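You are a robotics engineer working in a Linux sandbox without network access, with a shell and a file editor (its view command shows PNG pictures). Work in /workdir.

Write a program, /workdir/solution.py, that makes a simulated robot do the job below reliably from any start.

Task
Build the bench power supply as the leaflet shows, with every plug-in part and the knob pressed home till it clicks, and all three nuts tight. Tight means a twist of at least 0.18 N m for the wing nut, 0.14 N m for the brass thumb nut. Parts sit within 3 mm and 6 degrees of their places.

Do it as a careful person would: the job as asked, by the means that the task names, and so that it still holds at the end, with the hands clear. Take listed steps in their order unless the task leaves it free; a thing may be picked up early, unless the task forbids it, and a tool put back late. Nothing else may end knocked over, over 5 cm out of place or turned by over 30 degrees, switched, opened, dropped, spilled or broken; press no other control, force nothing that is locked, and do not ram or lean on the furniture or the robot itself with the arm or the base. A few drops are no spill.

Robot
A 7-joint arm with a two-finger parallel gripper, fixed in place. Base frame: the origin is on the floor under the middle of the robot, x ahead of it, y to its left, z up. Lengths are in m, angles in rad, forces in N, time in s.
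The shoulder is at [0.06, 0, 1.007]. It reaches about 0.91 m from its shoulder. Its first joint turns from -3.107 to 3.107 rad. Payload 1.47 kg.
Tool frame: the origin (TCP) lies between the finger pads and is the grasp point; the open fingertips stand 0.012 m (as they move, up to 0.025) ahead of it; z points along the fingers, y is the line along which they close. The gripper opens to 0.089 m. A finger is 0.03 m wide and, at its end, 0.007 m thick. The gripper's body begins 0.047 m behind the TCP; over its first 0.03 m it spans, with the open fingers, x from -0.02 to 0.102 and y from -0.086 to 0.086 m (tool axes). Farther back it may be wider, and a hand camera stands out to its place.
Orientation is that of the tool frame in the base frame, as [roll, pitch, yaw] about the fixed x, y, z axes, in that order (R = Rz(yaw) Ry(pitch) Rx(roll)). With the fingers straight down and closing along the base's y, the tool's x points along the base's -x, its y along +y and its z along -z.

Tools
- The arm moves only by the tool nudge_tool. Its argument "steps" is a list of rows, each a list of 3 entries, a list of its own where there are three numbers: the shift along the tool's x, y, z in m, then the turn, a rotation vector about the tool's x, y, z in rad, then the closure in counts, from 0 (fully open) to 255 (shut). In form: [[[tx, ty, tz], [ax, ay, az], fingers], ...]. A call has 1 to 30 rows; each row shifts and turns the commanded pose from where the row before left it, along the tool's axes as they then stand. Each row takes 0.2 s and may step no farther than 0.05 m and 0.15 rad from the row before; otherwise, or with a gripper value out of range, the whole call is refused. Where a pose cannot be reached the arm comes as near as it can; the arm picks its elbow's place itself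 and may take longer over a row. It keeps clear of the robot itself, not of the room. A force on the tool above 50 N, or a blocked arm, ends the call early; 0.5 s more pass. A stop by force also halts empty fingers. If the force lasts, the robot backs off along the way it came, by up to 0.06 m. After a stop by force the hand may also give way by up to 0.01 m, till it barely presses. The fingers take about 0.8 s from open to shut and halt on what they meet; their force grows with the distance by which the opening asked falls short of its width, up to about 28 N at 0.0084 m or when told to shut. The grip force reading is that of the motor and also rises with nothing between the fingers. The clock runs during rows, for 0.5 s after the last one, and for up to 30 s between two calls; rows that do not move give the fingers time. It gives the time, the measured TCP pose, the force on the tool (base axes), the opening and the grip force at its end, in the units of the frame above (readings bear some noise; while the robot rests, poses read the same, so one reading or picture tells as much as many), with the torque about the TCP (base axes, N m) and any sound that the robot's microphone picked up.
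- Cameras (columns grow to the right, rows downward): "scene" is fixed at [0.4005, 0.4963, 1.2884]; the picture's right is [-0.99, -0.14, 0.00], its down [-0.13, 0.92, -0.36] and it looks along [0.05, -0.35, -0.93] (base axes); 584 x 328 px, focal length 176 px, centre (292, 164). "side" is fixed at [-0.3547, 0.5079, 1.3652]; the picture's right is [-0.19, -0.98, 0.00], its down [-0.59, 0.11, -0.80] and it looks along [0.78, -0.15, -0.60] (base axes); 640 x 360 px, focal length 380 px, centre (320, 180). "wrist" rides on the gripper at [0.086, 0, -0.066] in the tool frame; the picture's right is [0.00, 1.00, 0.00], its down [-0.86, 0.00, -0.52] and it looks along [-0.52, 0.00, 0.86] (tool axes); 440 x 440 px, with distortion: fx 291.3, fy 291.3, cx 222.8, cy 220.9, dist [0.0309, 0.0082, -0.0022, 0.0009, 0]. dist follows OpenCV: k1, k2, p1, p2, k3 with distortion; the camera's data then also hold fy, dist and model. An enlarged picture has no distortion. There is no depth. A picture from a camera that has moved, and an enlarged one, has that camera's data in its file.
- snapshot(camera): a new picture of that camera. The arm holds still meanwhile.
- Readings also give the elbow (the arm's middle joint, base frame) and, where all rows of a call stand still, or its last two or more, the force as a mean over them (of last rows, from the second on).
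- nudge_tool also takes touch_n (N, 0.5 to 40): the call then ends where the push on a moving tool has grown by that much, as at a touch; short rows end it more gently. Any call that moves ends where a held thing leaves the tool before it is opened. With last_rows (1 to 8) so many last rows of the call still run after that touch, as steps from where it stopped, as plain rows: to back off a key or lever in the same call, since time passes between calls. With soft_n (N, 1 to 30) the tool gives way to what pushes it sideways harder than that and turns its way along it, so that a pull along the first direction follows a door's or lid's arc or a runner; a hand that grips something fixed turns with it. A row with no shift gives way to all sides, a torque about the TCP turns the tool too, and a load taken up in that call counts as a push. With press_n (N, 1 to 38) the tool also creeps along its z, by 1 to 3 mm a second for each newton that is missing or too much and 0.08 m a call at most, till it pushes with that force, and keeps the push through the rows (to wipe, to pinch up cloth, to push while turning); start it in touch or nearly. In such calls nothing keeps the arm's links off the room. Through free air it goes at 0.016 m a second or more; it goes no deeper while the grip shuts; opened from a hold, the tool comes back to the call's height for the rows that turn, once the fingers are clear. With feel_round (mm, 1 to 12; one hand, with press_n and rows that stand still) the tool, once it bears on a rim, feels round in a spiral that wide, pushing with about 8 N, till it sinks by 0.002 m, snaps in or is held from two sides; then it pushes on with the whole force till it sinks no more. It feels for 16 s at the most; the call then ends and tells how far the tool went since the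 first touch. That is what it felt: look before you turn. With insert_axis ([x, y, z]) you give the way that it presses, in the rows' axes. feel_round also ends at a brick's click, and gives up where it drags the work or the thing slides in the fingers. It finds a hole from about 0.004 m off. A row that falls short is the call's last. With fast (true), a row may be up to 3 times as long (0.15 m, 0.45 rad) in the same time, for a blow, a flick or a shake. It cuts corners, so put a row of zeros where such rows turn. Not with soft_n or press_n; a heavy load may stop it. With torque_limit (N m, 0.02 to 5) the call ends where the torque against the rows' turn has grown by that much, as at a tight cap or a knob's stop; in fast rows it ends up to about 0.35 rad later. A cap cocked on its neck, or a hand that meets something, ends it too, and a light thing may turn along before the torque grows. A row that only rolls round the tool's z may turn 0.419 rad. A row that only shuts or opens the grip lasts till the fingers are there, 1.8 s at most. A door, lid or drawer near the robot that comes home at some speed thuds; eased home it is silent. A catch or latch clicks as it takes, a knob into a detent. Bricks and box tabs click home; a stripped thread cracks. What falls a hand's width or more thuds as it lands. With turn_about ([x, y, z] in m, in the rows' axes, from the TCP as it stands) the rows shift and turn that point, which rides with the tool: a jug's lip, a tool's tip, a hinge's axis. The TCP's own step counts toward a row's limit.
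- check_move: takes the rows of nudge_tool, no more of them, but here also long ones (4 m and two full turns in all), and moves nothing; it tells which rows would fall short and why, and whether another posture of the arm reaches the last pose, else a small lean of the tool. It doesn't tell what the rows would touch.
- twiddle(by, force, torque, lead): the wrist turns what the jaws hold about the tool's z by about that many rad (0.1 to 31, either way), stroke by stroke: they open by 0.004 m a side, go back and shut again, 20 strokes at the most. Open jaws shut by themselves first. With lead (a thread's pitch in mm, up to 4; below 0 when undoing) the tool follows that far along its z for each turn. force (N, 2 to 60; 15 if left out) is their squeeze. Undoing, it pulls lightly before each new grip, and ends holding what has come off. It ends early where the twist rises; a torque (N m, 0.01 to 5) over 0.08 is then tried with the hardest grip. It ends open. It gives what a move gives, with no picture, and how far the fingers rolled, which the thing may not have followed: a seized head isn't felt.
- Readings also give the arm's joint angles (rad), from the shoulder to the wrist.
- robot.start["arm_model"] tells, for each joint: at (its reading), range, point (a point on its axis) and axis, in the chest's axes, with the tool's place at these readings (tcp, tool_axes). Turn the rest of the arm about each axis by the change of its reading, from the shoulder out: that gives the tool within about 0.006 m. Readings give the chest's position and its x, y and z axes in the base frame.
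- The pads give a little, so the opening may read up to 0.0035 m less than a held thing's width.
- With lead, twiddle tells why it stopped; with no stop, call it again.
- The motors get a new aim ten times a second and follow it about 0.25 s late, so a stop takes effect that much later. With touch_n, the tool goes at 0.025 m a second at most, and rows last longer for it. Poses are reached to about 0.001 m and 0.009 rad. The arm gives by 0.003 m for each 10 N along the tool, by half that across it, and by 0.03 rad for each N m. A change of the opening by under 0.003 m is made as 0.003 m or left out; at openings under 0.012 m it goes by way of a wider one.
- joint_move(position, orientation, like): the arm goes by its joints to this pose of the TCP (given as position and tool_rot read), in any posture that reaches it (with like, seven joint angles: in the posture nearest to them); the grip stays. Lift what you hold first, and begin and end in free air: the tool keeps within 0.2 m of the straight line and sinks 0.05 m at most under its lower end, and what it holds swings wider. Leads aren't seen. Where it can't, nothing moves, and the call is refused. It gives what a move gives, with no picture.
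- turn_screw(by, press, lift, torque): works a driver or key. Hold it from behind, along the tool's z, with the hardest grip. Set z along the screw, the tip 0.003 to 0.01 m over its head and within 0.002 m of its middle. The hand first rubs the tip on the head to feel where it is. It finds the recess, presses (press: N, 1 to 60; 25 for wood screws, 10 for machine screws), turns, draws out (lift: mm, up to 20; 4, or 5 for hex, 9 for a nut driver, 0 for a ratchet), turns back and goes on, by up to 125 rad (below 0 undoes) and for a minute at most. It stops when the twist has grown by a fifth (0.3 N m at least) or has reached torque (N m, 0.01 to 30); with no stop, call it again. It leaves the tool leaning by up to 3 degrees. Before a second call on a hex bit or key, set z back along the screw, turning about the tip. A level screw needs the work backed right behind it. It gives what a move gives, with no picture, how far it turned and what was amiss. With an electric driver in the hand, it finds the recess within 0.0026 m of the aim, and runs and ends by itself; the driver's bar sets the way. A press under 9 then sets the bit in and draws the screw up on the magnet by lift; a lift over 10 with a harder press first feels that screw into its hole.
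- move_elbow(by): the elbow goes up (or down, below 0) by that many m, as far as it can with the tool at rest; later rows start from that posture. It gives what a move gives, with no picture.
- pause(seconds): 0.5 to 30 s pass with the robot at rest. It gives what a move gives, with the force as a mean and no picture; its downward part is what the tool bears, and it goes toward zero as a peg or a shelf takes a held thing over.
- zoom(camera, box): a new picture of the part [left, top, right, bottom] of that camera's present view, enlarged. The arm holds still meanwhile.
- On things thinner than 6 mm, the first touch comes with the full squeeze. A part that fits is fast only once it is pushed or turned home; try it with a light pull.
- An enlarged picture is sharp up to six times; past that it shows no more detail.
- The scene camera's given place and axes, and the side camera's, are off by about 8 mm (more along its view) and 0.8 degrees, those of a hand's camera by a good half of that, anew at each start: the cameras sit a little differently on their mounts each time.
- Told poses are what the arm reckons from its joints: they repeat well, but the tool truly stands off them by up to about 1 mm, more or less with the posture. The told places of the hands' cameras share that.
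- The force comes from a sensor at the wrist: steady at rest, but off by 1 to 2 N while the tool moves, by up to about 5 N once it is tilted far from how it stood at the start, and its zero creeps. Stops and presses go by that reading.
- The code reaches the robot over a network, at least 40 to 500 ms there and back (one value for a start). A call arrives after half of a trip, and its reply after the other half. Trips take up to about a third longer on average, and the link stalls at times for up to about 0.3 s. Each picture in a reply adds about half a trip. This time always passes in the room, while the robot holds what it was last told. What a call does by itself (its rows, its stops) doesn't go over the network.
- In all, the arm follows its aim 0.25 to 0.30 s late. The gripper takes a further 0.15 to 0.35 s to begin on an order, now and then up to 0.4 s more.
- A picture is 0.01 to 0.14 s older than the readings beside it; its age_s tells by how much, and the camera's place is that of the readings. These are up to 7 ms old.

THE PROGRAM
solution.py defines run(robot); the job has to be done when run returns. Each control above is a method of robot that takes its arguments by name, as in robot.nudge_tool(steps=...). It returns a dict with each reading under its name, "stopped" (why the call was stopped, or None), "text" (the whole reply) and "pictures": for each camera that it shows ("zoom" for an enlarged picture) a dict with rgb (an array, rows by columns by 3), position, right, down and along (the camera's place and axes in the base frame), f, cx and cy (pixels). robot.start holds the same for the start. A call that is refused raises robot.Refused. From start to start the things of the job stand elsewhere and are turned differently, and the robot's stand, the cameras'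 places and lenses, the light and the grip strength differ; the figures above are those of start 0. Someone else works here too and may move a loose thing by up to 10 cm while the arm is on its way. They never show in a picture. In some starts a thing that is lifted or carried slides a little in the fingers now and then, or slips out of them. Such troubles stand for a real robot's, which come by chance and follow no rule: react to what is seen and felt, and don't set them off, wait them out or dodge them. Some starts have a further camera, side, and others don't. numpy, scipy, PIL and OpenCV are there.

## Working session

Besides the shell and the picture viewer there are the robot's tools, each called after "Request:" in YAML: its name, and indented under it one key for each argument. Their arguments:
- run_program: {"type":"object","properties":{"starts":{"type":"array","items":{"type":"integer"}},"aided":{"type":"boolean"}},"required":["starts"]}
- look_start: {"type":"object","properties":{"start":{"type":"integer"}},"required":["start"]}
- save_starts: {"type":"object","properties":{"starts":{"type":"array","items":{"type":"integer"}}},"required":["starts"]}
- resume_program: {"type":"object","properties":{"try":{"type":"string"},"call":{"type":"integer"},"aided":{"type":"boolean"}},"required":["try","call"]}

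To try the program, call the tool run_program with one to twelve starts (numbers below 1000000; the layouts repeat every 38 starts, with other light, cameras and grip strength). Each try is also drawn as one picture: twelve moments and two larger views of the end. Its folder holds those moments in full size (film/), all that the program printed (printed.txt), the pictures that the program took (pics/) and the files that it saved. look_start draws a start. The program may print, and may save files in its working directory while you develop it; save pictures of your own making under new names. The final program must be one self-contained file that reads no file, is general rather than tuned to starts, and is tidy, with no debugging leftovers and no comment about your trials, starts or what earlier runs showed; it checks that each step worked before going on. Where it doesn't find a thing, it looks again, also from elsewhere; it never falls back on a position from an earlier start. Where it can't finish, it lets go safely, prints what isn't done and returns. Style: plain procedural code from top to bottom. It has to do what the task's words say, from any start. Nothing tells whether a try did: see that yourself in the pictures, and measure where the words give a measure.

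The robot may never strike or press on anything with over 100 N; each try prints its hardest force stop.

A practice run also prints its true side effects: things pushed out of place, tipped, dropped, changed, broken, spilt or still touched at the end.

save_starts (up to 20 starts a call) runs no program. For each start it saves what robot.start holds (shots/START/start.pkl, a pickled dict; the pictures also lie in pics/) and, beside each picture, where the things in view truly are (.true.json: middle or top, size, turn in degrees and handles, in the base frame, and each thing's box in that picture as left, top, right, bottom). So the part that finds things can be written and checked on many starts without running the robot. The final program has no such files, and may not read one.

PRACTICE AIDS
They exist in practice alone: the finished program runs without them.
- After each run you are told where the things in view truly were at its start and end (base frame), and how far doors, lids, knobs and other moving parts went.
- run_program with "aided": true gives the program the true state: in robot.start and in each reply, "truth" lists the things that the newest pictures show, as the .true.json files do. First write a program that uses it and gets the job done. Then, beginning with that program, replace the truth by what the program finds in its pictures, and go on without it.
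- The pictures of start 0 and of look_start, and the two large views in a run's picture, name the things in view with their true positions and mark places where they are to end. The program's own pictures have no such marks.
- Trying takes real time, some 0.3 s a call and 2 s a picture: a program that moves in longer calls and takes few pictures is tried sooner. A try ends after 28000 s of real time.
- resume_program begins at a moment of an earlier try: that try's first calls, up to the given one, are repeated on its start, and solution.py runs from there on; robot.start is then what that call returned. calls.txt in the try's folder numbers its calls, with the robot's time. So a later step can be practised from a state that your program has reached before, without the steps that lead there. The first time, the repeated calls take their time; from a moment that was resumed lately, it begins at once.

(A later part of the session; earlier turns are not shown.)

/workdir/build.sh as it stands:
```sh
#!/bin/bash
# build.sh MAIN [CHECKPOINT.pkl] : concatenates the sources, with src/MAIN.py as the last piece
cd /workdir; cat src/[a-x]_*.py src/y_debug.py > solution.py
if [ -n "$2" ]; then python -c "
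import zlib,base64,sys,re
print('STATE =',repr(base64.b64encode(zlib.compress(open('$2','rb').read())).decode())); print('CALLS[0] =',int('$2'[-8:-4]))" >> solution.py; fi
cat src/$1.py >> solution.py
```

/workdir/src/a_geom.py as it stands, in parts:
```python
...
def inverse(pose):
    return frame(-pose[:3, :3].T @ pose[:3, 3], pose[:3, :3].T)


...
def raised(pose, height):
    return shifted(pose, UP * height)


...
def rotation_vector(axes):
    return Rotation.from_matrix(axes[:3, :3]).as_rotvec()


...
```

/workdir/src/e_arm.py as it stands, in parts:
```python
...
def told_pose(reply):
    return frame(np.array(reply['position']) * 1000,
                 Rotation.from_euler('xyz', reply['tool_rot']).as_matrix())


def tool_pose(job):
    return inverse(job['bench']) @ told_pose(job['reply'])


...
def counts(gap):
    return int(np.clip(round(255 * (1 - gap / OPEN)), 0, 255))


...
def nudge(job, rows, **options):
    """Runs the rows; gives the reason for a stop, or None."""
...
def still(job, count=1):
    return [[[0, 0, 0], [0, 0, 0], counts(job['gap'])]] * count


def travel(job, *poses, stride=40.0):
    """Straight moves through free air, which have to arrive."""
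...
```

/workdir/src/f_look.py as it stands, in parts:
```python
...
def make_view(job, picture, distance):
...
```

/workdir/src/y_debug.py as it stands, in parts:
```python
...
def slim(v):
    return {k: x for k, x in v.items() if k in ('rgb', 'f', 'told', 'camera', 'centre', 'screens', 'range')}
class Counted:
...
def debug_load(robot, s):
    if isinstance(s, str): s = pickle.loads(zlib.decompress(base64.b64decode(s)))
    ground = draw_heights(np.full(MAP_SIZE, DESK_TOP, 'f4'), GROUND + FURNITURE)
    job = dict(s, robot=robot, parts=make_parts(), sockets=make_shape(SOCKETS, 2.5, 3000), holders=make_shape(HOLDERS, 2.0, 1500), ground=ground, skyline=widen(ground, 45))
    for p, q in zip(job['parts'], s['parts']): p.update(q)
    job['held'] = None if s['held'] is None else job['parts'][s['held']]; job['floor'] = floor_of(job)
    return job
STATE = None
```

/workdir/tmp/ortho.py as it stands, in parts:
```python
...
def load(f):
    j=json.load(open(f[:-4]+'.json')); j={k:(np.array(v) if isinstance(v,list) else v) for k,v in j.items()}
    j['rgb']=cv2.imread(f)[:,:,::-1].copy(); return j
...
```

Request:
run_program:
  starts: [1]

```text
start 1: the program ran to its end; ended at 181 s after 126 calls; force stops 0; side effects: none; picture: runs/011_start1/film.png
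truly, at the start (base frame, m): red rubber pad middle [0.162, 0.685, 0.762], turned -45.0 degrees; copper ring transformer middle [0.095, 0.645, 0.765], turned -56.0 degrees; steel clamp disc middle [0.035, 0.558, 0.764], turned -45.0 degrees; white spacer middle [0.464, 0.232, 0.768], turned 34.0 degrees; white spacer middle [0.623, 0.121, 0.768], turned -65.0 degrees; black meter panel middle [0.254, 0.296, 0.77], turned -45.0 degrees; wing nut middle [0.148, 0.492, 0.757], turned -48.0 degrees; orange plug-in relay middle [0.5, 0.123, 0.761], turned -57.0 degrees; white plug-in relay middle [0.642, 0.072, 0.75], turned -107.0 degrees; purple plug-in relay middle [0.434, 0.192, 0.761], turned -107.0 degrees; red blade fuse middle [0.049, 0.477, 0.756], turned 156.0 degrees; yellow blade fuse middle [0.148, 0.573, 0.756], turned 122.0 degrees; finned rectifier middle [0.104, 0.436, 0.765], turned 45.0 degrees; green regulator card middle [0.59, 0.144, 0.782], turned -45.0 degrees; green terminal block middle [0.411, 0.133, 0.757], turned 27.0 degrees; blue can capacitor middle [0.522, 0.0, 0.763], turned 47.0 degrees
truly, at the end (base frame, m): red rubber pad middle [0.333, 0.512, 0.764], turned -39.0 degrees; copper ring transformer middle [0.334, 0.512, 0.78], turned -37.0 degrees; steel clamp disc middle [0.333, 0.513, 0.797], turned -43.0 degrees; white spacer middle [0.464, 0.232, 0.768], turned 34.0 degrees; white spacer middle [0.623, 0.121, 0.768], turned -65.0 degrees; black meter panel middle [0.254, 0.296, 0.77], turned -45.0 degrees; wing nut middle [0.148, 0.492, 0.757], turned -48.0 degrees; orange plug-in relay middle [0.5, 0.123, 0.761], turned -54.0 degrees; white plug-in relay middle [0.642, 0.072, 0.75], turned -107.0 degrees; purple plug-in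 relay middle [0.434, 0.192, 0.761], turned -104.0 degrees; red blade fuse middle [0.049, 0.477, 0.756], turned 156.0 degrees; yellow blade fuse middle [0.148, 0.573, 0.756], turned 122.0 degrees; finned rectifier middle [0.104, 0.436, 0.765], turned 38.0 degrees; green regulator card middle [0.59, 0.144, 0.782], turned -45.0 degrees; green terminal block middle [0.411, 0.133, 0.757], turned 24.0 degrees; blue can capacitor middle [0.522, 0.0, 0.763], turned 47.0 degrees
```

```bash
cd /workdir && cat > tmp/sh.py <<'E'
import sys,glob,cv2,numpy as np
# sh.py RUN [tagfilter] [from] [to] : contact sheet of the debug shots
run=sorted(glob.glob('/workdir/runs/'+sys.argv[1]+'*'))[0]; tags=sys.argv[2].split(',') if len(sys.argv)>2 else ['']
fs=[f for f in sorted(glob.glob(run+'/s*.jpg')) if any(t in f.split('/')[-1] for t in tags)]
fs=fs[int(sys.argv[3]) if len(sys.argv)>3 else 0:int(sys.argv[4]) if len(sys.argv)>4 else None]
ims=[cv2.imread(f) for f in fs]; n=min(8,len(ims)); o=np.zeros((220*((len(ims)+n-1)//n),220*n,3),'u1')
for k,i in enumerate(ims): o[k//n*220:k//n*220+220,k%n*220:k%n*220+220]=i
cv2.imwrite('/workdir/tmp/t.png',o)
E
cat runs/011_start1/log.txt | cut -c1-200; python tmp/sh.py 011 close,held,local; tail -3 runs/011_start1/calls.txt; tail -4 runs/011_start1/calls_full.txt
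```

```text
   5 board [np.float64(-0.38), np.float64(0.66)]
  17 calibrate [0.76 0.83 0.85 0.8  0.86 0.79] [ 0.76  3.03 -4.99] [ 0.29 -0.24  0.16] [254.59 296.75 751.07] [  0.    0.  -44.9] [0.4  0.14 0.2  0.17 0.2  0.17]
  47 plate [-0.76 -0.13  0.43] [-0.    0.02 -0.05] 0.84
  47   survey meter panel c-0.04 e0.28 LEAN [59.98 -1.84 10.45] up [-0.06 -0.86 -0.51]
  47   survey transformer c0.59 e0.90 LEAN [-358.58  133.95   13.79] up [ 0. -0.  1.]
  47   survey rubber pad c0.92 e0.76  [-339.63  209.85   11.44] up [-0. -0.  1.]
  47   survey clamp disc c0.92 e0.74  [-340.2    30.25   13.28] up [-0. -0.  1.]
  47   survey rectifier c0.76 e0.70  [-204.49   -7.58   14.24] up [ 1. -0.  0.]
  47   survey yellow fuse c0.84 e0.74  [-270.49  120.44    4.93] up [0. 1. 0.]
  47   survey red fuse c0.74 e0.73  [-272.54  -16.14    5.54] up [ 0.  1. -0.]
  47   survey knob c0.76 e0.71  [-149.75   21.29    8.73] up [ 0. -0.  1.]
  47   survey wing nut c0.77 e0.74 LEAN [-212.78   63.31    6.67] up [0.34 0.94 0.02]
  47   survey regulator card c0.18 e0.66 LEAN [344.92 130.17  31.15] up [-0. -0.  1.]
  47   survey capacitor c0.86 e0.82  [380.63 187.52  12.24] up [0. 1. 0.]
  47   survey capacitor c0.72 e0.81  [399.18 -19.57  11.59] up [0. 1. 0.]
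  47   survey purple relay c0.76 e0.74  [201.05  53.49  11.04] up [ 1.  0. -0.]
  47   survey orange relay c0.45 e0.82  [296.44  51.65  10.7 ] up [1. 0. 0.]
  47   survey white relay c0.83 e0.79  [433.08 116.29  -0.69] up [ 1. -0. -0.]
  47   survey terminal block c0.80 e0.79  [226.58  -3.77   6.69] up [ 1.  0. -0.]
  47   survey thumb nut c0.65 e0.64 LEAN [413.37  62.56  -5.18] up [-0.04  0.08  1.  ]
  47   survey thumb nut c0.45 e0.71 LEAN [164.27   6.98   6.38] up [0.08 0.01 1.  ]
  47   survey spacer c0.87 e0.87  [194.07 102.74  17.67] up [-0.  0.  1.]
  47   survey spacer c0.81 e0.85  [384.88 137.04  17.58] up [0. 0. 1.]
  47 CHECKPOINT  clock 43 cpu 41
  59  move rubber pad mount 0.08 0 0 w 54 drop 4.0 [61. 61.] tcp in part [ 0.    0.   20.14] to [-96.44 209.04  11.54]
  63   close rubber pad c0.95 e0.83  [-339.41  210.22   11.38] up [ 0. -0.  1.] [0.22 0.37 0.03] [-0.   -0.   23.77]
  63  move rubber pad mount 0.08 0 0 w 54 drop 4.0 [61. 61.] tcp in part [ 0.    0.   20.14] to [-96.44 209.04  11.54]
  65   creep 8.310000000000004 [-0.05  0.44 -1.15] [ 0.03  0.18 -0.4 ] [-0.3, 0.5, -0.3] None
  66   creep 3 [-0.4   0.37  1.16] [ 0.21 -0.25  0.12] [0.1, -0.1, 0.0] None
  67   creep 0 [ 0.03 -1.04 -0.14] [-0.37  0.23  0.12] [-0.1, 0.3, -0.4] None
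  68   grip 54 53.6 8.3 [-0.2, 0.2, -0.5] err 0.03
  74   held rubber pad c0.87 e0.80  [-97.44 210.2   68.32] up [0.01 0.01 1.  ] [0.11 0.11 0.06] [0.  0.1 0. ]
  75   local [ 0.1  -0.07 -0.09] [ 0.   -0.   -0.04] [678. 813.]
  76   creep 50.05 [0.45 0.34 0.2 ] [-0.31  0.25 -0.2 ] [0.0, 0.4, -0.5] None
  77   creep 47 [0.1  0.13 0.05] [ 0.2   0.19 -0.2 ] [-0.4, 0.1, -0.4] None
  78   creep 4.0 [ 0.32 -0.22 -0.05] [ 0.09 -0.09  0.14] [-0.1, 0.1, -0.1] None
  78   in 3.95 False [-96.09 208.85  15.5 ]
  80 CHECKPOINT  clock 117 cpu 43
  80  move transformer mount 0.02 0 0 w 58.2 drop 0.0 [65.2 65.2] tcp in part [-0.    0.   23.98] to [-96.44 209.04  14.14]
  86   close transformer c0.56 e0.89  [-358.2   133.74   12.67] up [ 0. -0.  1.] [ 0.38 -0.2  -1.45] [ 0.    0.   -0.48]
  86  move transformer mount 0.02 0 0 w 58.2 drop 0.0 [65.2 65.2] tcp in part [ 0.    0.   23.98] to [-96.44 209.04  14.14]
  88   creep 29.04999999999998 [-0.61 -0.04 -0.52] [ 0.35 -0.15 -0.23] [-0.1, 0.1, -0.3] None
  89   creep 3 [ 0.15 -0.25  0.13] [-0.07  0.18 -0.23] [0.2, 0.0, -0.5] None
  90   creep 0 [ 0.35 -0.31  0.03] [-0.01  0.2   0.28] [-0.2, 0.2, -0.5] None
  91   grip 58.2 58.4 27.9 [-0.1, -0.4, -0.3] err -1.45
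  97   held transformer c0.30 e0.92  [-95.71 209.49  80.83] up [0.01 0.   1.  ] [-0.06  0.21 -0.76] [ 0.03  0.3  -0.  ]
  98   local [-0.02 -0.24  0.01] [-0.    0.   -0.06] [504. 669.]
  99   creep 47.449999999999996 [-0.61 -0.41  0.22] [ 0.27 -0.14  0.09] [0.2, -0.1, -3.5] None
 100   creep 44.4 [ 0.24  0.43 -0.23] [-0.17  0.28  0.08] [0.4, 0.5, -3.9] None
 101   creep -1.5 [0.61 0.08 1.57] [-0.17 -0.18 -0.54] [0.4, 0.0, -2.6] stopped in row 12: the force on the tool changed by as much as was asked; the commanded pose now lies on the row's line, as far 
 101   in 0.07 True [-95.75 209.05  14.21]
 103 CHECKPOINT  clock 151 cpu 45
 103  move clamp disc mount 0.08 0 0 w 48 drop 4.0 [55. 55.] tcp in part [ 0.    0.   20.77] to [-96.45 209.04  42.14]
 109   close clamp disc c0.92 e0.81  [-339.41   29.92   12.26] up [-0.  0.  1.] [ 0.79 -0.33 -0.79] [  0.    -0.   -16.89]
 109  move clamp disc mount 0.08 0 0 w 48 drop 4.0 [55. 55.] tcp in part [-0.    0.   20.77] to [-96.45 209.04  42.14]
 111   creep 12.099999999999996 [-0.26 -0.21  0.44] [-0.01  0.01 -0.04] [0.3, 0.5, -0.5] None
 112   creep 3 [ 0.31  0.36 -0.26] [-0.06 -0.15 -0.04] [-0.3, 0.2, -0.7] None
 113   creep 0 [ 0.73 -0.35 -0.06] [ 0.46  0.46 -0.04] [0.2, -0.1, -0.3] None
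 114   grip 48 48.800000000000004 27.6 [0.0, -0.1, -0.1] err -0.79
 120   held clamp disc c-0.02 e0.87  [-95.99 208.73  70.42] up [0.01 0.   1.  ] [-0.26  0.24 -0.07] [-0.    0.22 -0.  ]
 121   local [ 0.16 -0.08  0.15] [ 0.   -0.   -0.11] [579. 754.]
 122   creep 19.450000000000003 [ 0.37  0.3  -0.52] [-0.11 -0.04  0.17] [0.2, -0.1, -0.9] None
 123   creep 16.4 [0.37 0.3  0.23] [-0.11 -0.04  0.17] [0.0, 0.5, -1.1] None
 124   creep 4.0 [-0.62 -0.26  0.53] [-0.17  0.52 -0.23] [0.6, 0.4, -0.6] None
 124   in 4.53 False [-97.25 208.71  46.67]
 126 CHECKPOINT  clock 181 cpu 47
124 178.3 s nudge_tool
125 179.7 s nudge_tool
126 180.8 s nudge_tool
125 nudge_tool {'steps': 2} 
    clock: 179.7 | position: [0.3326, 0.5132, 0.8188] | tool_rot: [-3.129, -0.011, 1.304] | ft_force: [0.5, 0.5, 0.1] | mean force: [0.44, 0.3, -0.1] | wrist_torque: [-0.07, 0.09, 0.0] | finger_gap: 0.0548 | grip_force: 0.0 | joint angles: [1.138, 0.536, -0.068, 1.754, 0.065, 0.846, -0.267] | elbow: [0.1449, 0.1748, 1.2322] | joints allow a turn about the tool's z of: [3.84, -3.316] | chest position: [0.0001, -0.0, 1.0069] | chest axes: [[1.0, 0.0, 0.0], [0.0, 1.0, 0.0], [0.0, 0.0, 1.0]]
126 nudge_tool {'steps': 2} 
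    clock: 180.8 | position: [0.3321, 0.5129, 0.8352] | tool_rot: [-3.129, -0.011, 1.304] | ft_force: [0.2, 0.2, -0.4] | wrist_torque: [-0.04, 0.04, 0.0] | finger_gap: 0.0548 | grip_force: 0.1 | joint angles: [1.138, 0.508, -0.068, 1.747, 0.061, 0.881, -0.264] | elbow: [0.1421, 0.1688, 1.2371] | joints allow a turn about the tool's z of: [3.84, -3.316] | chest position: [0.0001, -0.0, 1.0069] | chest axes: [[1.0, 0.0, 0.0], [0.0, 1.0, 0.0], [0.0, 0.0, 1.0]]
```

View /workdir/tmp/t.png

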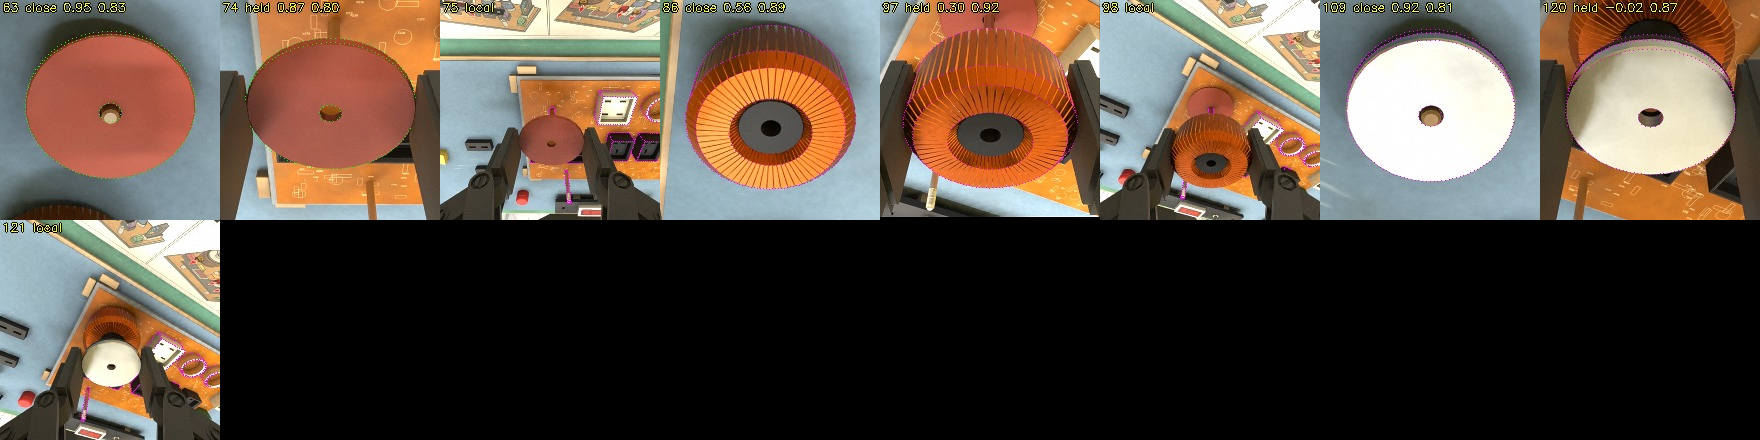

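```bash
cd /workdir && grep -A1 '^101 ' runs/011_start1/calls_full.txt | cut -c1-420; grep -A1 '^119 \|^120 ' runs/011_start1/calls_full.txt | cut -c1-300; cat > src/z_arm.py <<'E'
def run(robot):
    robot = Counted(robot); job = debug_load(robot, STATE)
    travel(job, raised(tool_pose(job), 60))
    P0 = tool_pose(job); cmd = np.zeros(3); out = []
    def mv(d, n=1, rest=0, tag='', **o):
        nonlocal cmd
        d = np.array(d, float); cmd = cmd + d
        nudge(job, [[(d / n / 1000).tolist(), [0, 0, 0], counts(job['gap'])]] * n + still(job, rest), **o)
        rel = inverse(P0) @ tool_pose(job)
        out.append((tag, cmd.copy(), rel[:3, 3] - cmd, np.degrees(rotation_vector(rel)), job['reply']['joint angles']))
    for k in range(3): mv((0, 0, 0), tag='still')
    for ax in (0, 1):
        for s in [1] * 8 + [-1] * 8: mv(np.eye(3)[ax] * 0.25 * s, tag='fine%d' % ax)
    for s in [1] * 6 + [-1] * 6: mv((0, 0, 3 * s), 3, tag='z')
    rng = np.random.default_rng(0)
    for k in range(8):
        d = rng.normal(size=3) * 8; mv(d, tag='away'); mv(-d, 2, tag='back')
    for k in range(6):
        d = rng.normal(size=3) * 8; mv(d, tag='away'); mv(-d, 10, 6, tag='slowback')
    for k in range(6):
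        d = rng.normal(size=3) * 8 - (0, 0, 15); mv(d, tag='away'); mv(-d - (0, 0, 15), 2, tag='away'); mv((0, 0, 15), 5, tag='down')
    pickle.dump(out, open('arm.pkl', 'wb'))
E
./build.sh z_arm runs/011_start1/c0126.pkl
```

```text
101 nudge_tool {'steps': 12, 'touch_n': 4.0} 
    clock: 147.5 | position: [0.3335, 0.5124, 0.7893] | tool_rot: [-3.14, 0.009, 1.305] | ft_force: [0.4, 0.0, -2.6] | wrist_torque: [0.02, 0.03, 0.02] | finger_gap: 0.0584 | grip_force: 28.2 | joint angles: [1.061, 0.595, 0.023, 1.749, -0.019, 0.808, -0.213] | elbow: [0.1601, 0.1819, 1.2201] | joints allow a turn about the tool's z of: [3.84, -3.316] | chest position: [0.0001, -0.0, 1.0069] | chest axes: [[1.0, 0.0,
119 nudge_tool {'steps': 1} 
    clock: 172.5 | position: [0.3332, 0.5126, 0.8396] | tool_rot: [3.138, -0.001, 1.311] | ft_force: [-0.1, 0.4, -1.2] | wrist_torque: [-0.06, 0.0, 0.0] | finger_gap: 0.0488 | grip_force: 27.1 | joint angles: [1.152, 0.506, -0.08, 1.737, 0.045, 0.897, -0.258] | elbow: [0.1399, 0.1701, 1.2379] | join
120 zoom {'camera': 'wrist', 'box': [142, 207, 301, 366]} 
    2.77 times; it has an f, cx and cy of its own
```

Request:
resume_program:
  try: "011_start1"
  call: 126

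```text
start 1: the program ran to its end; ended at 294 s after 94 calls; force stops 0; side effects: none; picture: runs/012_start1/film.png
truly, at the start (base frame, m): red rubber pad middle [0.162, 0.685, 0.762], turned -45.0 degrees; copper ring transformer middle [0.095, 0.645, 0.765], turned -56.0 degrees; steel clamp disc middle [0.035, 0.558, 0.764], turned -45.0 degrees; white spacer middle [0.464, 0.232, 0.768], turned 34.0 degrees; white spacer middle [0.623, 0.121, 0.768], turned -65.0 degrees; black meter panel middle [0.254, 0.296, 0.77], turned -45.0 degrees; wing nut middle [0.148, 0.492, 0.757], turned -48.0 degrees; orange plug-in relay middle [0.5, 0.123, 0.761], turned -57.0 degrees; white plug-in relay middle [0.642, 0.072, 0.75], turned -107.0 degrees; purple plug-in relay middle [0.434, 0.192, 0.761], turned -107.0 degrees; red blade fuse middle [0.049, 0.477, 0.756], turned 156.0 degrees; yellow blade fuse middle [0.148, 0.573, 0.756], turned 122.0 degrees; finned rectifier middle [0.104, 0.436, 0.765], turned 45.0 degrees; green regulator card middle [0.59, 0.144, 0.782], turned -45.0 degrees; green terminal block middle [0.411, 0.133, 0.757], turned 27.0 degrees; blue can capacitor middle [0.522, 0.0, 0.763], turned 47.0 degrees
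truly, at the end (base frame, m): red rubber pad middle [0.333, 0.512, 0.764], turned -39.0 degrees; copper ring transformer middle [0.334, 0.512, 0.78], turned -37.0 degrees; steel clamp disc middle [0.333, 0.513, 0.797], turned -43.0 degrees; white spacer middle [0.464, 0.232, 0.768], turned 34.0 degrees; white spacer middle [0.623, 0.121, 0.768], turned -65.0 degrees; black meter panel middle [0.254, 0.296, 0.77], turned -45.0 degrees; wing nut middle [0.148, 0.492, 0.757], turned -48.0 degrees; orange plug-in relay middle [0.5, 0.123, 0.761], turned -54.0 degrees; white plug-in relay middle [0.642, 0.072, 0.75], turned -107.0 degrees; purple plug-in relay middle [0.434, 0.192, 0.761], turned -104.0 degrees; red blade fuse middle [0.049, 0.477, 0.756], turned 156.0 degrees; yellow blade fuse middle [0.148, 0.573, 0.756], turned 122.0 degrees; finned rectifier middle [0.104, 0.436, 0.765], turned 38.0 degrees; green regulator card middle [0.59, 0.144, 0.782], turned -45.0 degrees; green terminal block middle [0.411, 0.133, 0.757], turned 24.0 degrees; blue can capacitor middle [0.522, 0.0, 0.763], turned 47.0 degrees
```

```bash
cd /workdir && python - <<'E'
import pickle,numpy as np
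np.set_printoptions(suppress=True,precision=2,linewidth=170)
o=pickle.load(open('runs/012_start1/arm.pkl','rb'))
j0=np.array(o[0][4])
for t,c,e,r,j in o:
    if t!='away': print('%-8s'%t,' '.join('%5.2f'%x for x in c),'|',' '.join('%5.2f'%x for x in e),'|',' '.join('%5.2f'%x for x in r),'|',' '.join('%d'%round(x) for x in (np.array(j)-j0)*1000))
E
grep -A1 '^101 ' runs/011_start1/calls_full.txt | cut -c420-900
```

```text
still     0.00  0.00  0.00 |  0.07 -0.12  0.30 |  0.00  0.00  0.00 | 0 0 0 0 0 0 0
still     0.00  0.00  0.00 |  0.07 -0.12  0.30 |  0.00  0.00  0.00 | 0 0 0 0 0 0 0
still     0.00  0.00  0.00 |  0.07 -0.12  0.20 |  0.00  0.00  0.00 | 0 0 0 0 0 0 0
fine0     0.25  0.00  0.00 | -0.18 -0.12  0.20 |  0.00  0.00  0.00 | 0 0 0 0 0 0 0
fine0     0.50  0.00  0.00 | -0.43 -0.12  0.20 |  0.00  0.00  0.00 | 0 0 0 0 0 0 0
fine0     0.75  0.00  0.00 |  0.39  0.00  0.22 |  0.00  0.00  0.00 | 0 1 0 -5 0 2 0
fine0     1.00  0.00  0.00 |  0.04  0.03  0.31 |  0.00  0.00  0.00 | 0 1 0 -5 0 2 -2
fine0     1.25  0.00  0.00 | -0.18  0.12  0.31 |  0.00  0.00  0.00 | 0 1 0 -5 0 2 -2
fine0     1.50  0.00  0.00 | -0.43  0.12  0.31 |  0.00  0.00  0.00 | 0 1 0 -5 0 2 -2
fine0     1.75  0.00  0.00 | -0.71  0.03  0.31 |  0.00  0.00  0.00 | 0 1 0 -5 0 2 -2
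fine0     2.00  0.00  0.00 | -0.96  0.03  0.31 |  0.00  0.00  0.00 | 0 1 0 -5 0 2 -2
fine0     1.75  0.00  0.00 | -0.71  0.03  0.31 |  0.00  0.00  0.00 | 0 1 0 -5 0 2 -2
fine0     1.50  0.00  0.00 | -0.46  0.03  0.31 |  0.00  0.00  0.00 | 0 1 0 -5 0 2 0
fine0     1.25  0.00  0.00 | -0.18  0.12  0.31 |  0.00  0.00  0.00 | 0 1 0 -5 0 2 0
fine0     1.00  0.00  0.00 |  0.07  0.12  0.31 |  0.00  0.00  0.00 | 0 1 0 -5 0 2 -2
fine0     0.75  0.00  0.00 |  0.32  0.12  0.31 |  0.00  0.00  0.00 | 0 1 0 -5 0 2 -2
fine0     0.50  0.00  0.00 |  0.54  0.03  0.31 |  0.00  0.00  0.00 | 0 1 0 -5 0 2 -2
fine0     0.25  0.00  0.00 |  0.12 -0.51  0.51 |  0.00  0.00  0.00 | 0 -2 0 0 0 0 0
fine0     0.00  0.00  0.00 |  0.37 -0.51  0.61 |  0.00  0.00  0.00 | 0 0 0 0 0 0 0
fine1     0.00  0.25  0.00 |  0.37 -0.76  0.61 |  0.00  0.00  0.00 | 0 -2 0 0 0 0 0
fine1     0.00  0.50  0.00 |  0.27 -0.99  0.61 |  0.00  0.00  0.00 | 0 0 0 0 0 0 0
fine1     0.00  0.75  0.00 |  0.37 -1.26  0.61 |  0.00  0.00  0.00 | 0 -2 0 0 0 0 0
fine1     0.00  1.00  0.00 | -0.38 -0.48  0.09 |  0.00  0.00  0.00 | -2 -2 0 2 0 0 -2
fine1     0.00  1.25  0.00 | -0.41 -0.83  0.19 |  0.00  0.00  0.00 | -2 -2 0 0 0 0 -2
fine1     0.00  1.50  0.00 | -0.41 -1.08  0.19 |  0.00  0.00  0.00 | -2 -2 0 0 0 0 -2
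fine1     0.00  1.75  0.00 |  0.77 -0.82  0.50 |  0.00  0.00  0.00 | -2 1 0 -3 0 2 -2
fine1     0.00  2.00  0.00 |  0.74 -1.16  0.40 |  0.00  0.00  0.00 | -2 1 0 -3 0 2 -2
fine1     0.00  1.75  0.00 |  0.74 -0.91  0.40 |  0.00  0.00  0.00 | -2 1 0 -3 0 2 -2
fine1     0.00  1.50  0.00 |  0.77 -0.57  0.40 |  0.00  0.00  0.00 | -2 1 0 -3 0 2 -2
fine1     0.00  1.25  0.00 |  0.77 -0.32  0.40 |  0.00  0.00  0.00 | -2 1 0 -3 0 2 -2
fine1     0.00  1.00  0.00 |  0.74 -0.16  0.40 |  0.00  0.00  0.00 | -2 1 0 -3 0 2 -2
fine1     0.00  0.75  0.00 |  0.74  0.09  0.40 |  0.00  0.00  0.00 | -2 1 0 -3 0 2 -2
fine1     0.00  0.50  0.00 | -0.43 -0.17  0.29 |  0.00  0.00  0.00 | -2 -2 0 2 0 -2 -2
fine1     0.00  0.25  0.00 |  0.15 -0.81  0.51 |  0.00  0.00  0.00 | 0 -2 0 0 0 0 0
fine1     0.00  0.00  0.00 |  0.08 -0.43  0.50 |  0.00  0.00  0.00 | 0 -2 0 0 0 0 0
z         0.00  0.00  3.00 |  0.25 -0.36  1.01 |  0.00  0.00  0.00 | -2 3 2 4 0 -9 0
z         0.00  0.00  6.00 |  0.35 -0.58  0.81 |  0.00  0.00  0.00 | -2 7 2 7 0 -16 0
z         0.00  0.00  9.00 |  0.39 -0.27  0.41 |  0.00  0.00  0.00 | -2 10 2 9 0 -21 0
z         0.00  0.00 12.00 |  0.51 -0.39  0.81 |  0.00  0.00  0.00 | -2 15 4 13 0 -28 0
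z         0.00  0.00 15.00 | -0.03 -0.33  0.50 |  0.00  0.00  0.00 | -4 17 4 18 0 -37 0
z         0.00  0.00 18.00 |  0.26 -0.19  0.81 |  0.00  0.00  0.00 | -4 22 4 21 0 -44 -2
z         0.00  0.00 15.00 | -0.03 -0.33  0.20 |  0.00  0.00  0.00 | -4 15 5 18 0 -37 0
z         0.00  0.00 12.00 | -0.19 -0.30  1.00 |  0.00  0.00  0.00 | -4 12 5 16 -1 -32 0
z         0.00  0.00  9.00 |  0.27 -0.34  0.41 |  0.00  0.00  0.00 | -4 8 5 13 -1 -23 0
z         0.00  0.00  6.00 |  0.19 -0.43  0.61 |  0.00  0.00  0.00 | -6 5 5 9 -1 -16 1
z         0.00  0.00  3.00 |  0.16 -0.34  0.41 |  0.00  0.00  0.00 | -6 1 5 4 -3 -9 1
z         0.00  0.00  0.00 | -0.04 -0.51  0.20 |  0.00  0.00  0.00 | -6 -2 7 0 -3 0 1
back      0.00  0.00  0.00 |  0.30 -0.39  0.21 |  0.00  0.00  0.00 | -7 -2 9 0 -3 0 1
back      0.00  0.00  0.00 |  0.19 -0.77  0.81 |  0.00  0.00  0.00 | -7 0 9 0 -5 -2 3
back      0.00  0.00  0.00 |  0.22 -0.68  0.21 |  0.00  0.00  0.00 | -11 -2 12 0 -7 0 5
back      0.00  0.00  0.00 | -0.03 -0.09  0.60 |  0.06  0.00  0.00 | -14 0 16 -1 -7 0 3
back      0.00  0.00  0.00 | -0.02 -0.40  1.10 |  0.11 -0.11  0.00 | 24 1 -30 -1 14 0 -11
back      0.00  0.00  0.00 |  0.12 -0.65  0.51 |  0.11  0.00 -0.00 | 22 0 -26 -1 13 0 -9
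back      0.00  0.00  0.00 |  0.39 -0.42  0.61 |  0.00  0.00  0.00 | 21 0 -24 0 13 0 -7
back      0.00  0.00  0.00 | -0.03 -0.09  0.20 |  0.00  0.00  0.00 | 15 -2 -21 2 11 0 -7
slowback  0.00  0.00  0.00 |  0.65 -0.59  0.91 |  0.00  0.00  0.00 | 14 1 -17 -1 9 -2 -6
slowback  0.00  0.00  0.00 | -0.27 -0.24 -0.00 |  0.00  0.00  0.00 | 12 -2 -14 2 7 0 -6
slowback  0.00  0.00  0.00 | -0.48  0.13 -0.31 |  0.00  0.00  0.00 | 8 -4 -12 2 6 0 -6
slowback  0.00  0.00  0.00 |  0.15 -0.56  0.21 |  0.00  0.00  0.00 | 8 0 -10 -1 6 2 -4
slowback  0.00  0.00  0.00 | -0.28 -0.23  0.70 |  0.00  0.00  0.00 | 5 -2 -9 2 4 -2 -4
slowback  0.00  0.00  0.00 |  0.01 -0.73  0.21 |  0.00  0.00  0.00 | 1 -2 -2 0 0 0 0
down      0.00  0.00  0.00 | -0.58 -0.57  0.40 |  0.11 -0.11  0.00 | -4 -2 4 2 -1 0 0
down      0.00  0.00  0.00 |  0.09 -0.02  0.60 |  0.11  0.00 -0.00 | -11 0 11 0 -5 0 3
down      0.00  0.00  0.00 | -0.40 -0.30  0.70 |  0.11  0.00 -0.00 | -16 -2 18 2 -8 -2 3
down      0.00  0.00  0.00 | -0.04 -0.92 -0.09 |  0.00  0.00  0.00 | 21 -2 -24 0 13 2 -7
down      0.00  0.00  0.00 |  0.28 -0.49  0.31 |  0.11  0.00 -0.00 | 14 1 -17 -3 9 2 -6
down      0.00  0.00  0.00 | -0.12 -1.22 -0.59 |  0.11 -0.11  0.06 | 8 -2 -10 -1 6 3 -4

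, 0.0], [0.0, 1.0, 0.0], [0.0, 0.0, 1.0]] | stopped in row 12: the force on the tool changed by as much as was asked; the commanded pose now lies on the row's line, as far along as the tool got
```

```bash
cd /workdir && python - <<'E'
import re,numpy as np
from scipy.spatial.transform import Rotation as R
np.set_printoptions(suppress=True,precision=2,linewidth=170)
def rd(f):
    t=open(f).read()
    return [(np.array(eval(a))*1000,np.array(eval(b))) for a,b in re.findall(r'position: (\[[^\]]*\]) \| tool_rot: (\[[^\]]*\])',t)]
A=rd('runs/012_start1/calls_full.txt')
last=None
for p,r in A[:50]:
    if last is None or np.abs(p-last).max()>0.3: print(p,end=' ')
    last=p
print()
B=rd('runs/011_start1/calls_full.txt')
for p,r in B[-32::2]:
    q=R.from_euler('xyz',r); print(p,np.degrees(r),np.degrees(q.as_rotvec()))
E
```

```text
[332.4 512.9 895.4] [332.7 514.  895.2] [332.  513.4 894.9] [332.8 512.4 895.3] [333.5 513.4 894.9] [332.6 512.4 895.1] [331.9 513.2 894.9] [332.1 513.3 891.4] [331.9 513.5 888.6] [332.2 513.5 886. ] [332.1 513.7 882.6] [332.  513.2 879.9] [332.2 513.5 876.6] [332.  513.2 880.2] [332.  513.  882.4] [332.1 513.4 886. ] [332.  513.3 888.8] [332.1 513.2 892. ] [331.9 513.  895.2] [331.4 514.4 889.9] [332.1 513.3 895.2] 
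[ 95.5 645.2 811. ] [179.68   0.4   56.49] [158.15  84.97  -0.32]
[ 94.9 644.7 777.4] [180.02   0.23  55.98] [158.87  84.43  -0.33]
[ 94.8 644.5 774.6] [-179.97    0.17   56.49] [158.52  85.16  -0.26]
[ 94.9 645.5 844.1] [-179.97    0.29   56.49] [158.47  85.14  -0.42]
[334.  512.7 841.9] [179.91   0.11  75.29] [142.42 109.85  -0.05]
[333.5 512.9 833.4] [-179.51    0.29   75.4 ] [-142.25 -109.94    0.83]
[333.5 512.4 789.3] [-179.91    0.52   74.77] [142.83 109.14  -0.73]
[333.4 512.1 869.5] [-179.91    0.52   74.77] [142.83 109.14  -0.73]
[ 34.4 558.9 877.3] [-179.62    0.     75.11] [-142.46 -109.54    0.36]
[ 35.2 558.8 801.5] [179.91   0.11  72.82] [144.75 106.76  -0.06]
[ 35.4 558.2 784.4] [179.91   0.11  72.82] [144.75 106.76  -0.06]
[ 35.3 557.4 781.6] [-179.79   -0.63   72.82] [-144.42 -106.52   -0.6 ]
[ 34.9 557.6 842.6] [-179.79   -0.52   72.82] [-144.48 -106.57   -0.46]
[333.2 512.6 839.6] [179.79  -0.06  75.11] [142.59 109.64   0.27]
[333.7 512.8 831.1] [-179.79   -0.29   75.11] [-142.43 -109.51   -0.16]
[332.6 513.2 818.8] [-179.28   -0.63   74.71] [-142.31 -108.64   -0.1 ]
```

```bash
cd /workdir && cat > src/z_arm.py <<'E'
def run(robot):
    robot = Counted(robot); job = debug_load(robot, STATE)
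    P0 = tool_pose(job); cmd = np.zeros(6); out = []
    T = np.array([-97, 209, 50.])
    def mv(d, n=1, rest=0, tag='', pic=False, **o):
        nonlocal cmd
        d = np.array(d, float); cmd = cmd + d
        nudge(job, [[(d[:3] / n / 1000).tolist(), np.radians(d[3:] / n).tolist(), counts(job['gap'])]] * n + still(job, rest), **o)
        rel = inverse(P0) @ tool_pose(job); v = None
        if pic:
            v = make_view(job, robot.zoom(camera='wrist', box=[150, 200, 300, 350])['pictures']['zoom'], 100); v = slim(v)
        out.append((tag, cmd.copy(), np.r_[rel[:3, 3], np.degrees(rotation_vector(rel))], told_pose(job['reply']), v))
    E = np.eye(6)
    mv(E[0] * 0, tag='x', pic=True)
    for k in range(10): mv(E[0] * 0.3, tag='x', pic=True)
    for k in range(40): mv(E[0] * 0.2, tag='X')
    for k in range(40): mv(E[0] * -0.2, tag='X')
    for k in range(30): mv(E[2] * -0.2, tag='Z')
    for ax in (3, 5):
        for s in [1] * 15 + [-1] * 15: mv(E[ax] * 0.1 * s, tag='r%d' % ax)
    pickle.dump(out, open('arm.pkl', 'wb'))
E
./build.sh z_arm runs/011_start1/c0126.pkl
```

```text
(no output)
```

Request:
resume_program:
  try: "011_start1"
  call: 126

```text
start 1: the program ran to its end; ended at 338 s after 192 calls; force stops 0; side effects: none; picture: runs/013_start1/film.png
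truly, at the start (base frame, m): red rubber pad middle [0.162, 0.685, 0.762], turned -45.0 degrees; copper ring transformer middle [0.095, 0.645, 0.765], turned -56.0 degrees; steel clamp disc middle [0.035, 0.558, 0.764], turned -45.0 degrees; white spacer middle [0.464, 0.232, 0.768], turned 34.0 degrees; white spacer middle [0.623, 0.121, 0.768], turned -65.0 degrees; black meter panel middle [0.254, 0.296, 0.77], turned -45.0 degrees; wing nut middle [0.148, 0.492, 0.757], turned -48.0 degrees; orange plug-in relay middle [0.5, 0.123, 0.761], turned -57.0 degrees; white plug-in relay middle [0.642, 0.072, 0.75], turned -107.0 degrees; purple plug-in relay middle [0.434, 0.192, 0.761], turned -107.0 degrees; red blade fuse middle [0.049, 0.477, 0.756], turned 156.0 degrees; yellow blade fuse middle [0.148, 0.573, 0.756], turned 122.0 degrees; finned rectifier middle [0.104, 0.436, 0.765], turned 45.0 degrees; green regulator card middle [0.59, 0.144, 0.782], turned -45.0 degrees; green terminal block middle [0.411, 0.133, 0.757], turned 27.0 degrees; blue can capacitor middle [0.522, 0.0, 0.763], turned 47.0 degrees
truly, at the end (base frame, m): red rubber pad middle [0.333, 0.512, 0.764], turned -39.0 degrees; copper ring transformer middle [0.334, 0.512, 0.78], turned -37.0 degrees; steel clamp disc middle [0.333, 0.513, 0.797], turned -43.0 degrees; white spacer middle [0.464, 0.232, 0.768], turned 34.0 degrees; white spacer middle [0.623, 0.121, 0.768], turned -65.0 degrees; black meter panel middle [0.254, 0.296, 0.77], turned -45.0 degrees; wing nut middle [0.148, 0.492, 0.757], turned -48.0 degrees; orange plug-in relay middle [0.5, 0.123, 0.761], turned -54.0 degrees; white plug-in relay middle [0.642, 0.072, 0.75], turned -107.0 degrees; purple plug-in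 relay middle [0.434, 0.192, 0.761], turned -104.0 degrees; red blade fuse middle [0.049, 0.477, 0.756], turned 156.0 degrees; yellow blade fuse middle [0.148, 0.573, 0.756], turned 122.0 degrees; finned rectifier middle [0.104, 0.436, 0.765], turned 38.0 degrees; green regulator card middle [0.59, 0.144, 0.782], turned -45.0 degrees; green terminal block middle [0.411, 0.133, 0.757], turned 24.0 degrees; blue can capacitor middle [0.522, 0.0, 0.763], turned 47.0 degrees
```

```bash
cd /workdir && python - <<'E'
import pickle,numpy as np,cv2
np.set_printoptions(suppress=True,precision=2,linewidth=170)
o=pickle.load(open('runs/013_start1/arm.pkl','rb'))
g=lambda v:cv2.cvtColor(v['rgb'],cv2.COLOR_RGB2GRAY).astype('f4')[100:340,100:340]
last=None
for t,c,m,T,v in o:
    if v is not None:
        print(t,c[:3],m[:3],'cam',(v['told'][:3,3]-o[0][4]['told'][:3,3])@T[:3,:3],'px',np.array(cv2.phaseCorrelate(g(o[0][4]),g(v))[0]))
    elif np.abs(m-last)[:3].max()>0.25 or np.abs(m-last)[3:].max()>0.08: print(t,c,m,T[:3,3])
    last=m
E
```

```text
x [0. 0. 0.] [ 0.14 -0.24  0.2 ] cam [0. 0. 0.] px [0. 0.]
x [0.3 0.  0. ] [1.05 0.44 0.01] cam [1.25 0.39 0.01] px [-2.12  3.97]
x [0.6 0.  0. ] [0.93 0.37 0.11] cam [1.15 0.41 0.01] px [-2.    3.81]
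x [0.9 0.  0. ] [0.93 0.37 0.11] cam [1.15 0.41 0.11] px [-2.02  3.88]
x [1.2 0.  0. ] [1.93 0.61 0.01] cam [2.08 0.78 0.01] px [-4.67  7.66]
x [1.5 0.  0. ] [1.83 0.64 0.21] cam [1.95 0.71 0.21] px [-4.49  7.77]
x [1.8 0.  0. ] [1.83 0.64 0.21] cam [1.96 0.71 0.11] px [-4.44  7.69]
x [2.1 0.  0. ] [ 2.49 -0.37  0.23] cam [ 2.34 -0.54 -0.07] px [1.68 9.67]
x [2.4 0.  0. ] [3.18 0.27 0.13] cam [ 3.42 -0.    0.03] px [-1.21 13.79]
x [2.7 0.  0. ] [3.18 0.27 0.13] cam [ 3.49 -0.13 -0.07] px [-0.96 13.43]
x [3. 0. 0.] [3.18 0.27 0.13] cam [ 3.49 -0.12  0.03] px [-1.02 13.51]
X [3.4 0.  0.  0.  0.  0. ] [ 3.99  0.57  0.44 -0.06 -0.11  0.  ] [333.7 516.6 834.8]
X [4.4 0.  0.  0.  0.  0. ] [ 5.43  0.18  0.36 -0.06 -0.11  0.  ] [333.7 518.1 834.9]
X [4.6 0.  0.  0.  0.  0. ] [ 4.89  0.43  0.05 -0.06 -0.11  0.  ] [333.8 517.5 835.2]
X [5.2 0.  0.  0.  0.  0. ] [ 6.11 -0.01  0.27 -0.06 -0.11  0.  ] [333.7 518.8 835. ]
X [6.2 0.  0.  0.  0.  0. ] [ 7.07  0.45  0.07 -0.06 -0.11  0.  ] [334.4 519.6 835.2]
X [7.2 0.  0.  0.  0.  0. ] [ 7.97  0.73  0.28 -0.06 -0.06  0.  ] [334.9 520.4 835. ]
X [8.2 0.  0.  0.  0.  0. ] [ 9.27  0.17  0.4  -0.06 -0.06  0.  ] [334.7 521.8 834.9]
X [9.4 0.  0.  0.  0.  0. ] [10.17  0.44  0.21 -0.06 -0.11  0.  ] [335.2 522.6 835.1]
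X [10.6  0.   0.   0.   0.   0. ] [11.59 -0.05  0.33 -0.06 -0.11  0.  ] [335.1 524.1 835. ]
X [10.2  0.   0.   0.   0.   0. ] [10.48  0.04  0.41 -0.06 -0.11  0.  ] [334.9 523.  834.9]
X [9.4 0.  0.  0.  0.  0. ] [ 9.52  0.72  0.5  -0.06 -0.06  0.  ] [335.3 521.9 834.8]
X [8.4 0.  0.  0.  0.  0. ] [ 9.    0.34  0.39 -0.06 -0.06  0.  ] [334.8 521.5 834.9]
X [7.8 0.  0.  0.  0.  0. ] [ 8.17 -0.05  0.59 -0.06 -0.11  0.  ] [334.2 520.8 834.7]
X [6.8 0.  0.  0.  0.  0. ] [ 6.55  0.49  0.57 -0.06 -0.11  0.  ] [334.3 519.1 834.7]
X [5.6 0.  0.  0.  0.  0. ] [ 5.94  0.14  0.56 -0.06 -0.06  0.  ] [333.8 518.6 834.7]
X [4.4 0.  0.  0.  0.  0. ] [ 4.45  0.76  0.44 -0.06 -0.06  0.  ] [334.  517.  834.8]
X [3.4 0.  0.  0.  0.  0. ] [ 3.79  0.21  0.34 -0.06 -0.06  0.  ] [333.3 516.5 834.9]
Z [ 3.   0.  -0.6  0.   0.   0. ] [ 3.58  0.16 -0.76 -0.06 -0.06  0.  ] [333.2 516.3 836. ]
Z [ 3.   0.  -1.6  0.   0.   0. ] [ 3.61  0.24 -1.66 -0.06 -0.06  0.  ] [333.3 516.3 836.9]
Z [ 3.   0.  -2.6  0.   0.   0. ] [ 3.41  0.18 -2.67 -0.06 -0.06  0.  ] [333.2 516.1 837.9]
Z [ 3.   0.  -3.6  0.   0.   0. ] [ 3.54  0.24 -3.76 -0.06 -0.06  0.  ] [333.3 516.2 839. ]
Z [ 3.   0.  -4.6  0.   0.   0. ] [ 3.59  0.01 -4.66 -0.06 -0.06  0.  ] [333.1 516.3 839.9]
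Z [ 3.   0.  -5.6  0.   0.   0. ] [ 3.62  0.41 -5.77 -0.06 -0.06  0.  ] [333.5 516.2 841. ]
r3 [ 3.   0.  -6.   0.6  0.   0. ] [ 3.57  0.63 -5.67  0.4   0.06 -0.  ] [333.7 516.1 840.9]
r3 [ 3.   0.  -6.   0.7  0.   0. ] [ 3.55  0.53 -5.77  0.4   0.17 -0.  ] [333.6 516.1 841. ]
r3 [ 3.   0.  -6.   1.2  0.   0. ] [ 3.57  0.63 -5.67  0.86  0.29  0.11] [333.7 516.1 840.9]
r3 [ 3.   0.  -6.   1.3  0.   0. ] [ 3.57  0.63 -5.67  0.86  0.34 -0.01] [333.7 516.1 840.9]
r3 [ 3.   0.  -6.   1.5  0.   0. ] [ 3.6   0.72 -5.67  1.09 -0.17  0.12] [333.8 516.1 840.9]
r3 [ 3.   0.  -6.   1.4  0.   0. ] [ 3.6   0.72 -5.67  1.09 -0.11  0.  ] [333.8 516.1 840.9]
r3 [ 3.  0. -6.  1.  0.  0.] [ 3.68  1.01 -5.87  0.57  0.06  0.11] [334.1 516.1 841.1]
r3 [ 3.   0.  -6.   0.9  0.   0. ] [ 3.38  0.68 -5.77  0.69  0.06  0.11] [333.7 515.9 841. ]
r3 [ 3.   0.  -6.   0.8  0.   0. ] [ 3.38  0.68 -5.77  0.69 -0.06  0.12] [333.7 515.9 841. ]
r3 [ 3.   0.  -6.   0.7  0.   0. ] [ 3.38  0.68 -5.77  0.69  0.06  0.11] [333.7 515.9 841. ]
r3 [ 3.   0.  -6.   0.5  0.   0. ] [ 3.52  0.43 -5.77  0.17 -0.11  0.  ] [333.5 516.1 841. ]
r3 [ 3.   0.  -6.   0.2  0.   0. ] [ 3.42  0.46 -5.77 -0.06  0.29 -0.  ] [333.5 516.  841. ]
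r3 [ 3.  0. -6.  0.  0.  0.] [ 3.49  0.34 -5.87 -0.46  0.06  0.11] [333.4 516.1 841.1]
r5 [ 3.   0.  -6.   0.   0.   0.1] [ 3.49  0.34 -5.77 -0.4   0.06 -0.  ] [333.4 516.1 841. ]
r5 [ 3.   0.  -6.   0.   0.   0.4] [ 3.49  0.34 -5.77 -0.41  0.06  0.63] [333.4 516.1 841. ]
r5 [ 3.   0.  -6.   0.   0.   0.5] [ 3.49  0.34 -5.87 -0.41  0.06  0.52] [333.4 516.1 841.1]
r5 [ 3.   0.  -6.   0.   0.   0.9] [ 3.49  0.34 -5.77 -0.47  0.07  1.03] [333.4 516.1 841. ]
r5 [ 3.   0.  -6.   0.   0.   1.4] [ 3.49  0.34 -5.77 -0.42  0.07  1.49] [333.4 516.1 841. ]
r5 [ 3.   0.  -6.   0.   0.   1.2] [ 3.47  0.24 -5.77 -0.47  0.07  1.03] [333.3 516.1 841. ]
r5 [ 3.   0.  -6.   0.   0.   0.7] [ 3.47  0.24 -5.77 -0.41  0.06  0.63] [333.3 516.1 841. ]
r5 [ 3.   0.  -6.   0.   0.   0.6] [ 3.47  0.24 -5.87 -0.46  0.06  0.52] [333.3 516.1 841.1]
r5 [ 3.   0.  -6.   0.   0.   0.2] [ 3.47  0.24 -5.77 -0.46  0.06 -0.  ] [333.3 516.1 841. ]
```

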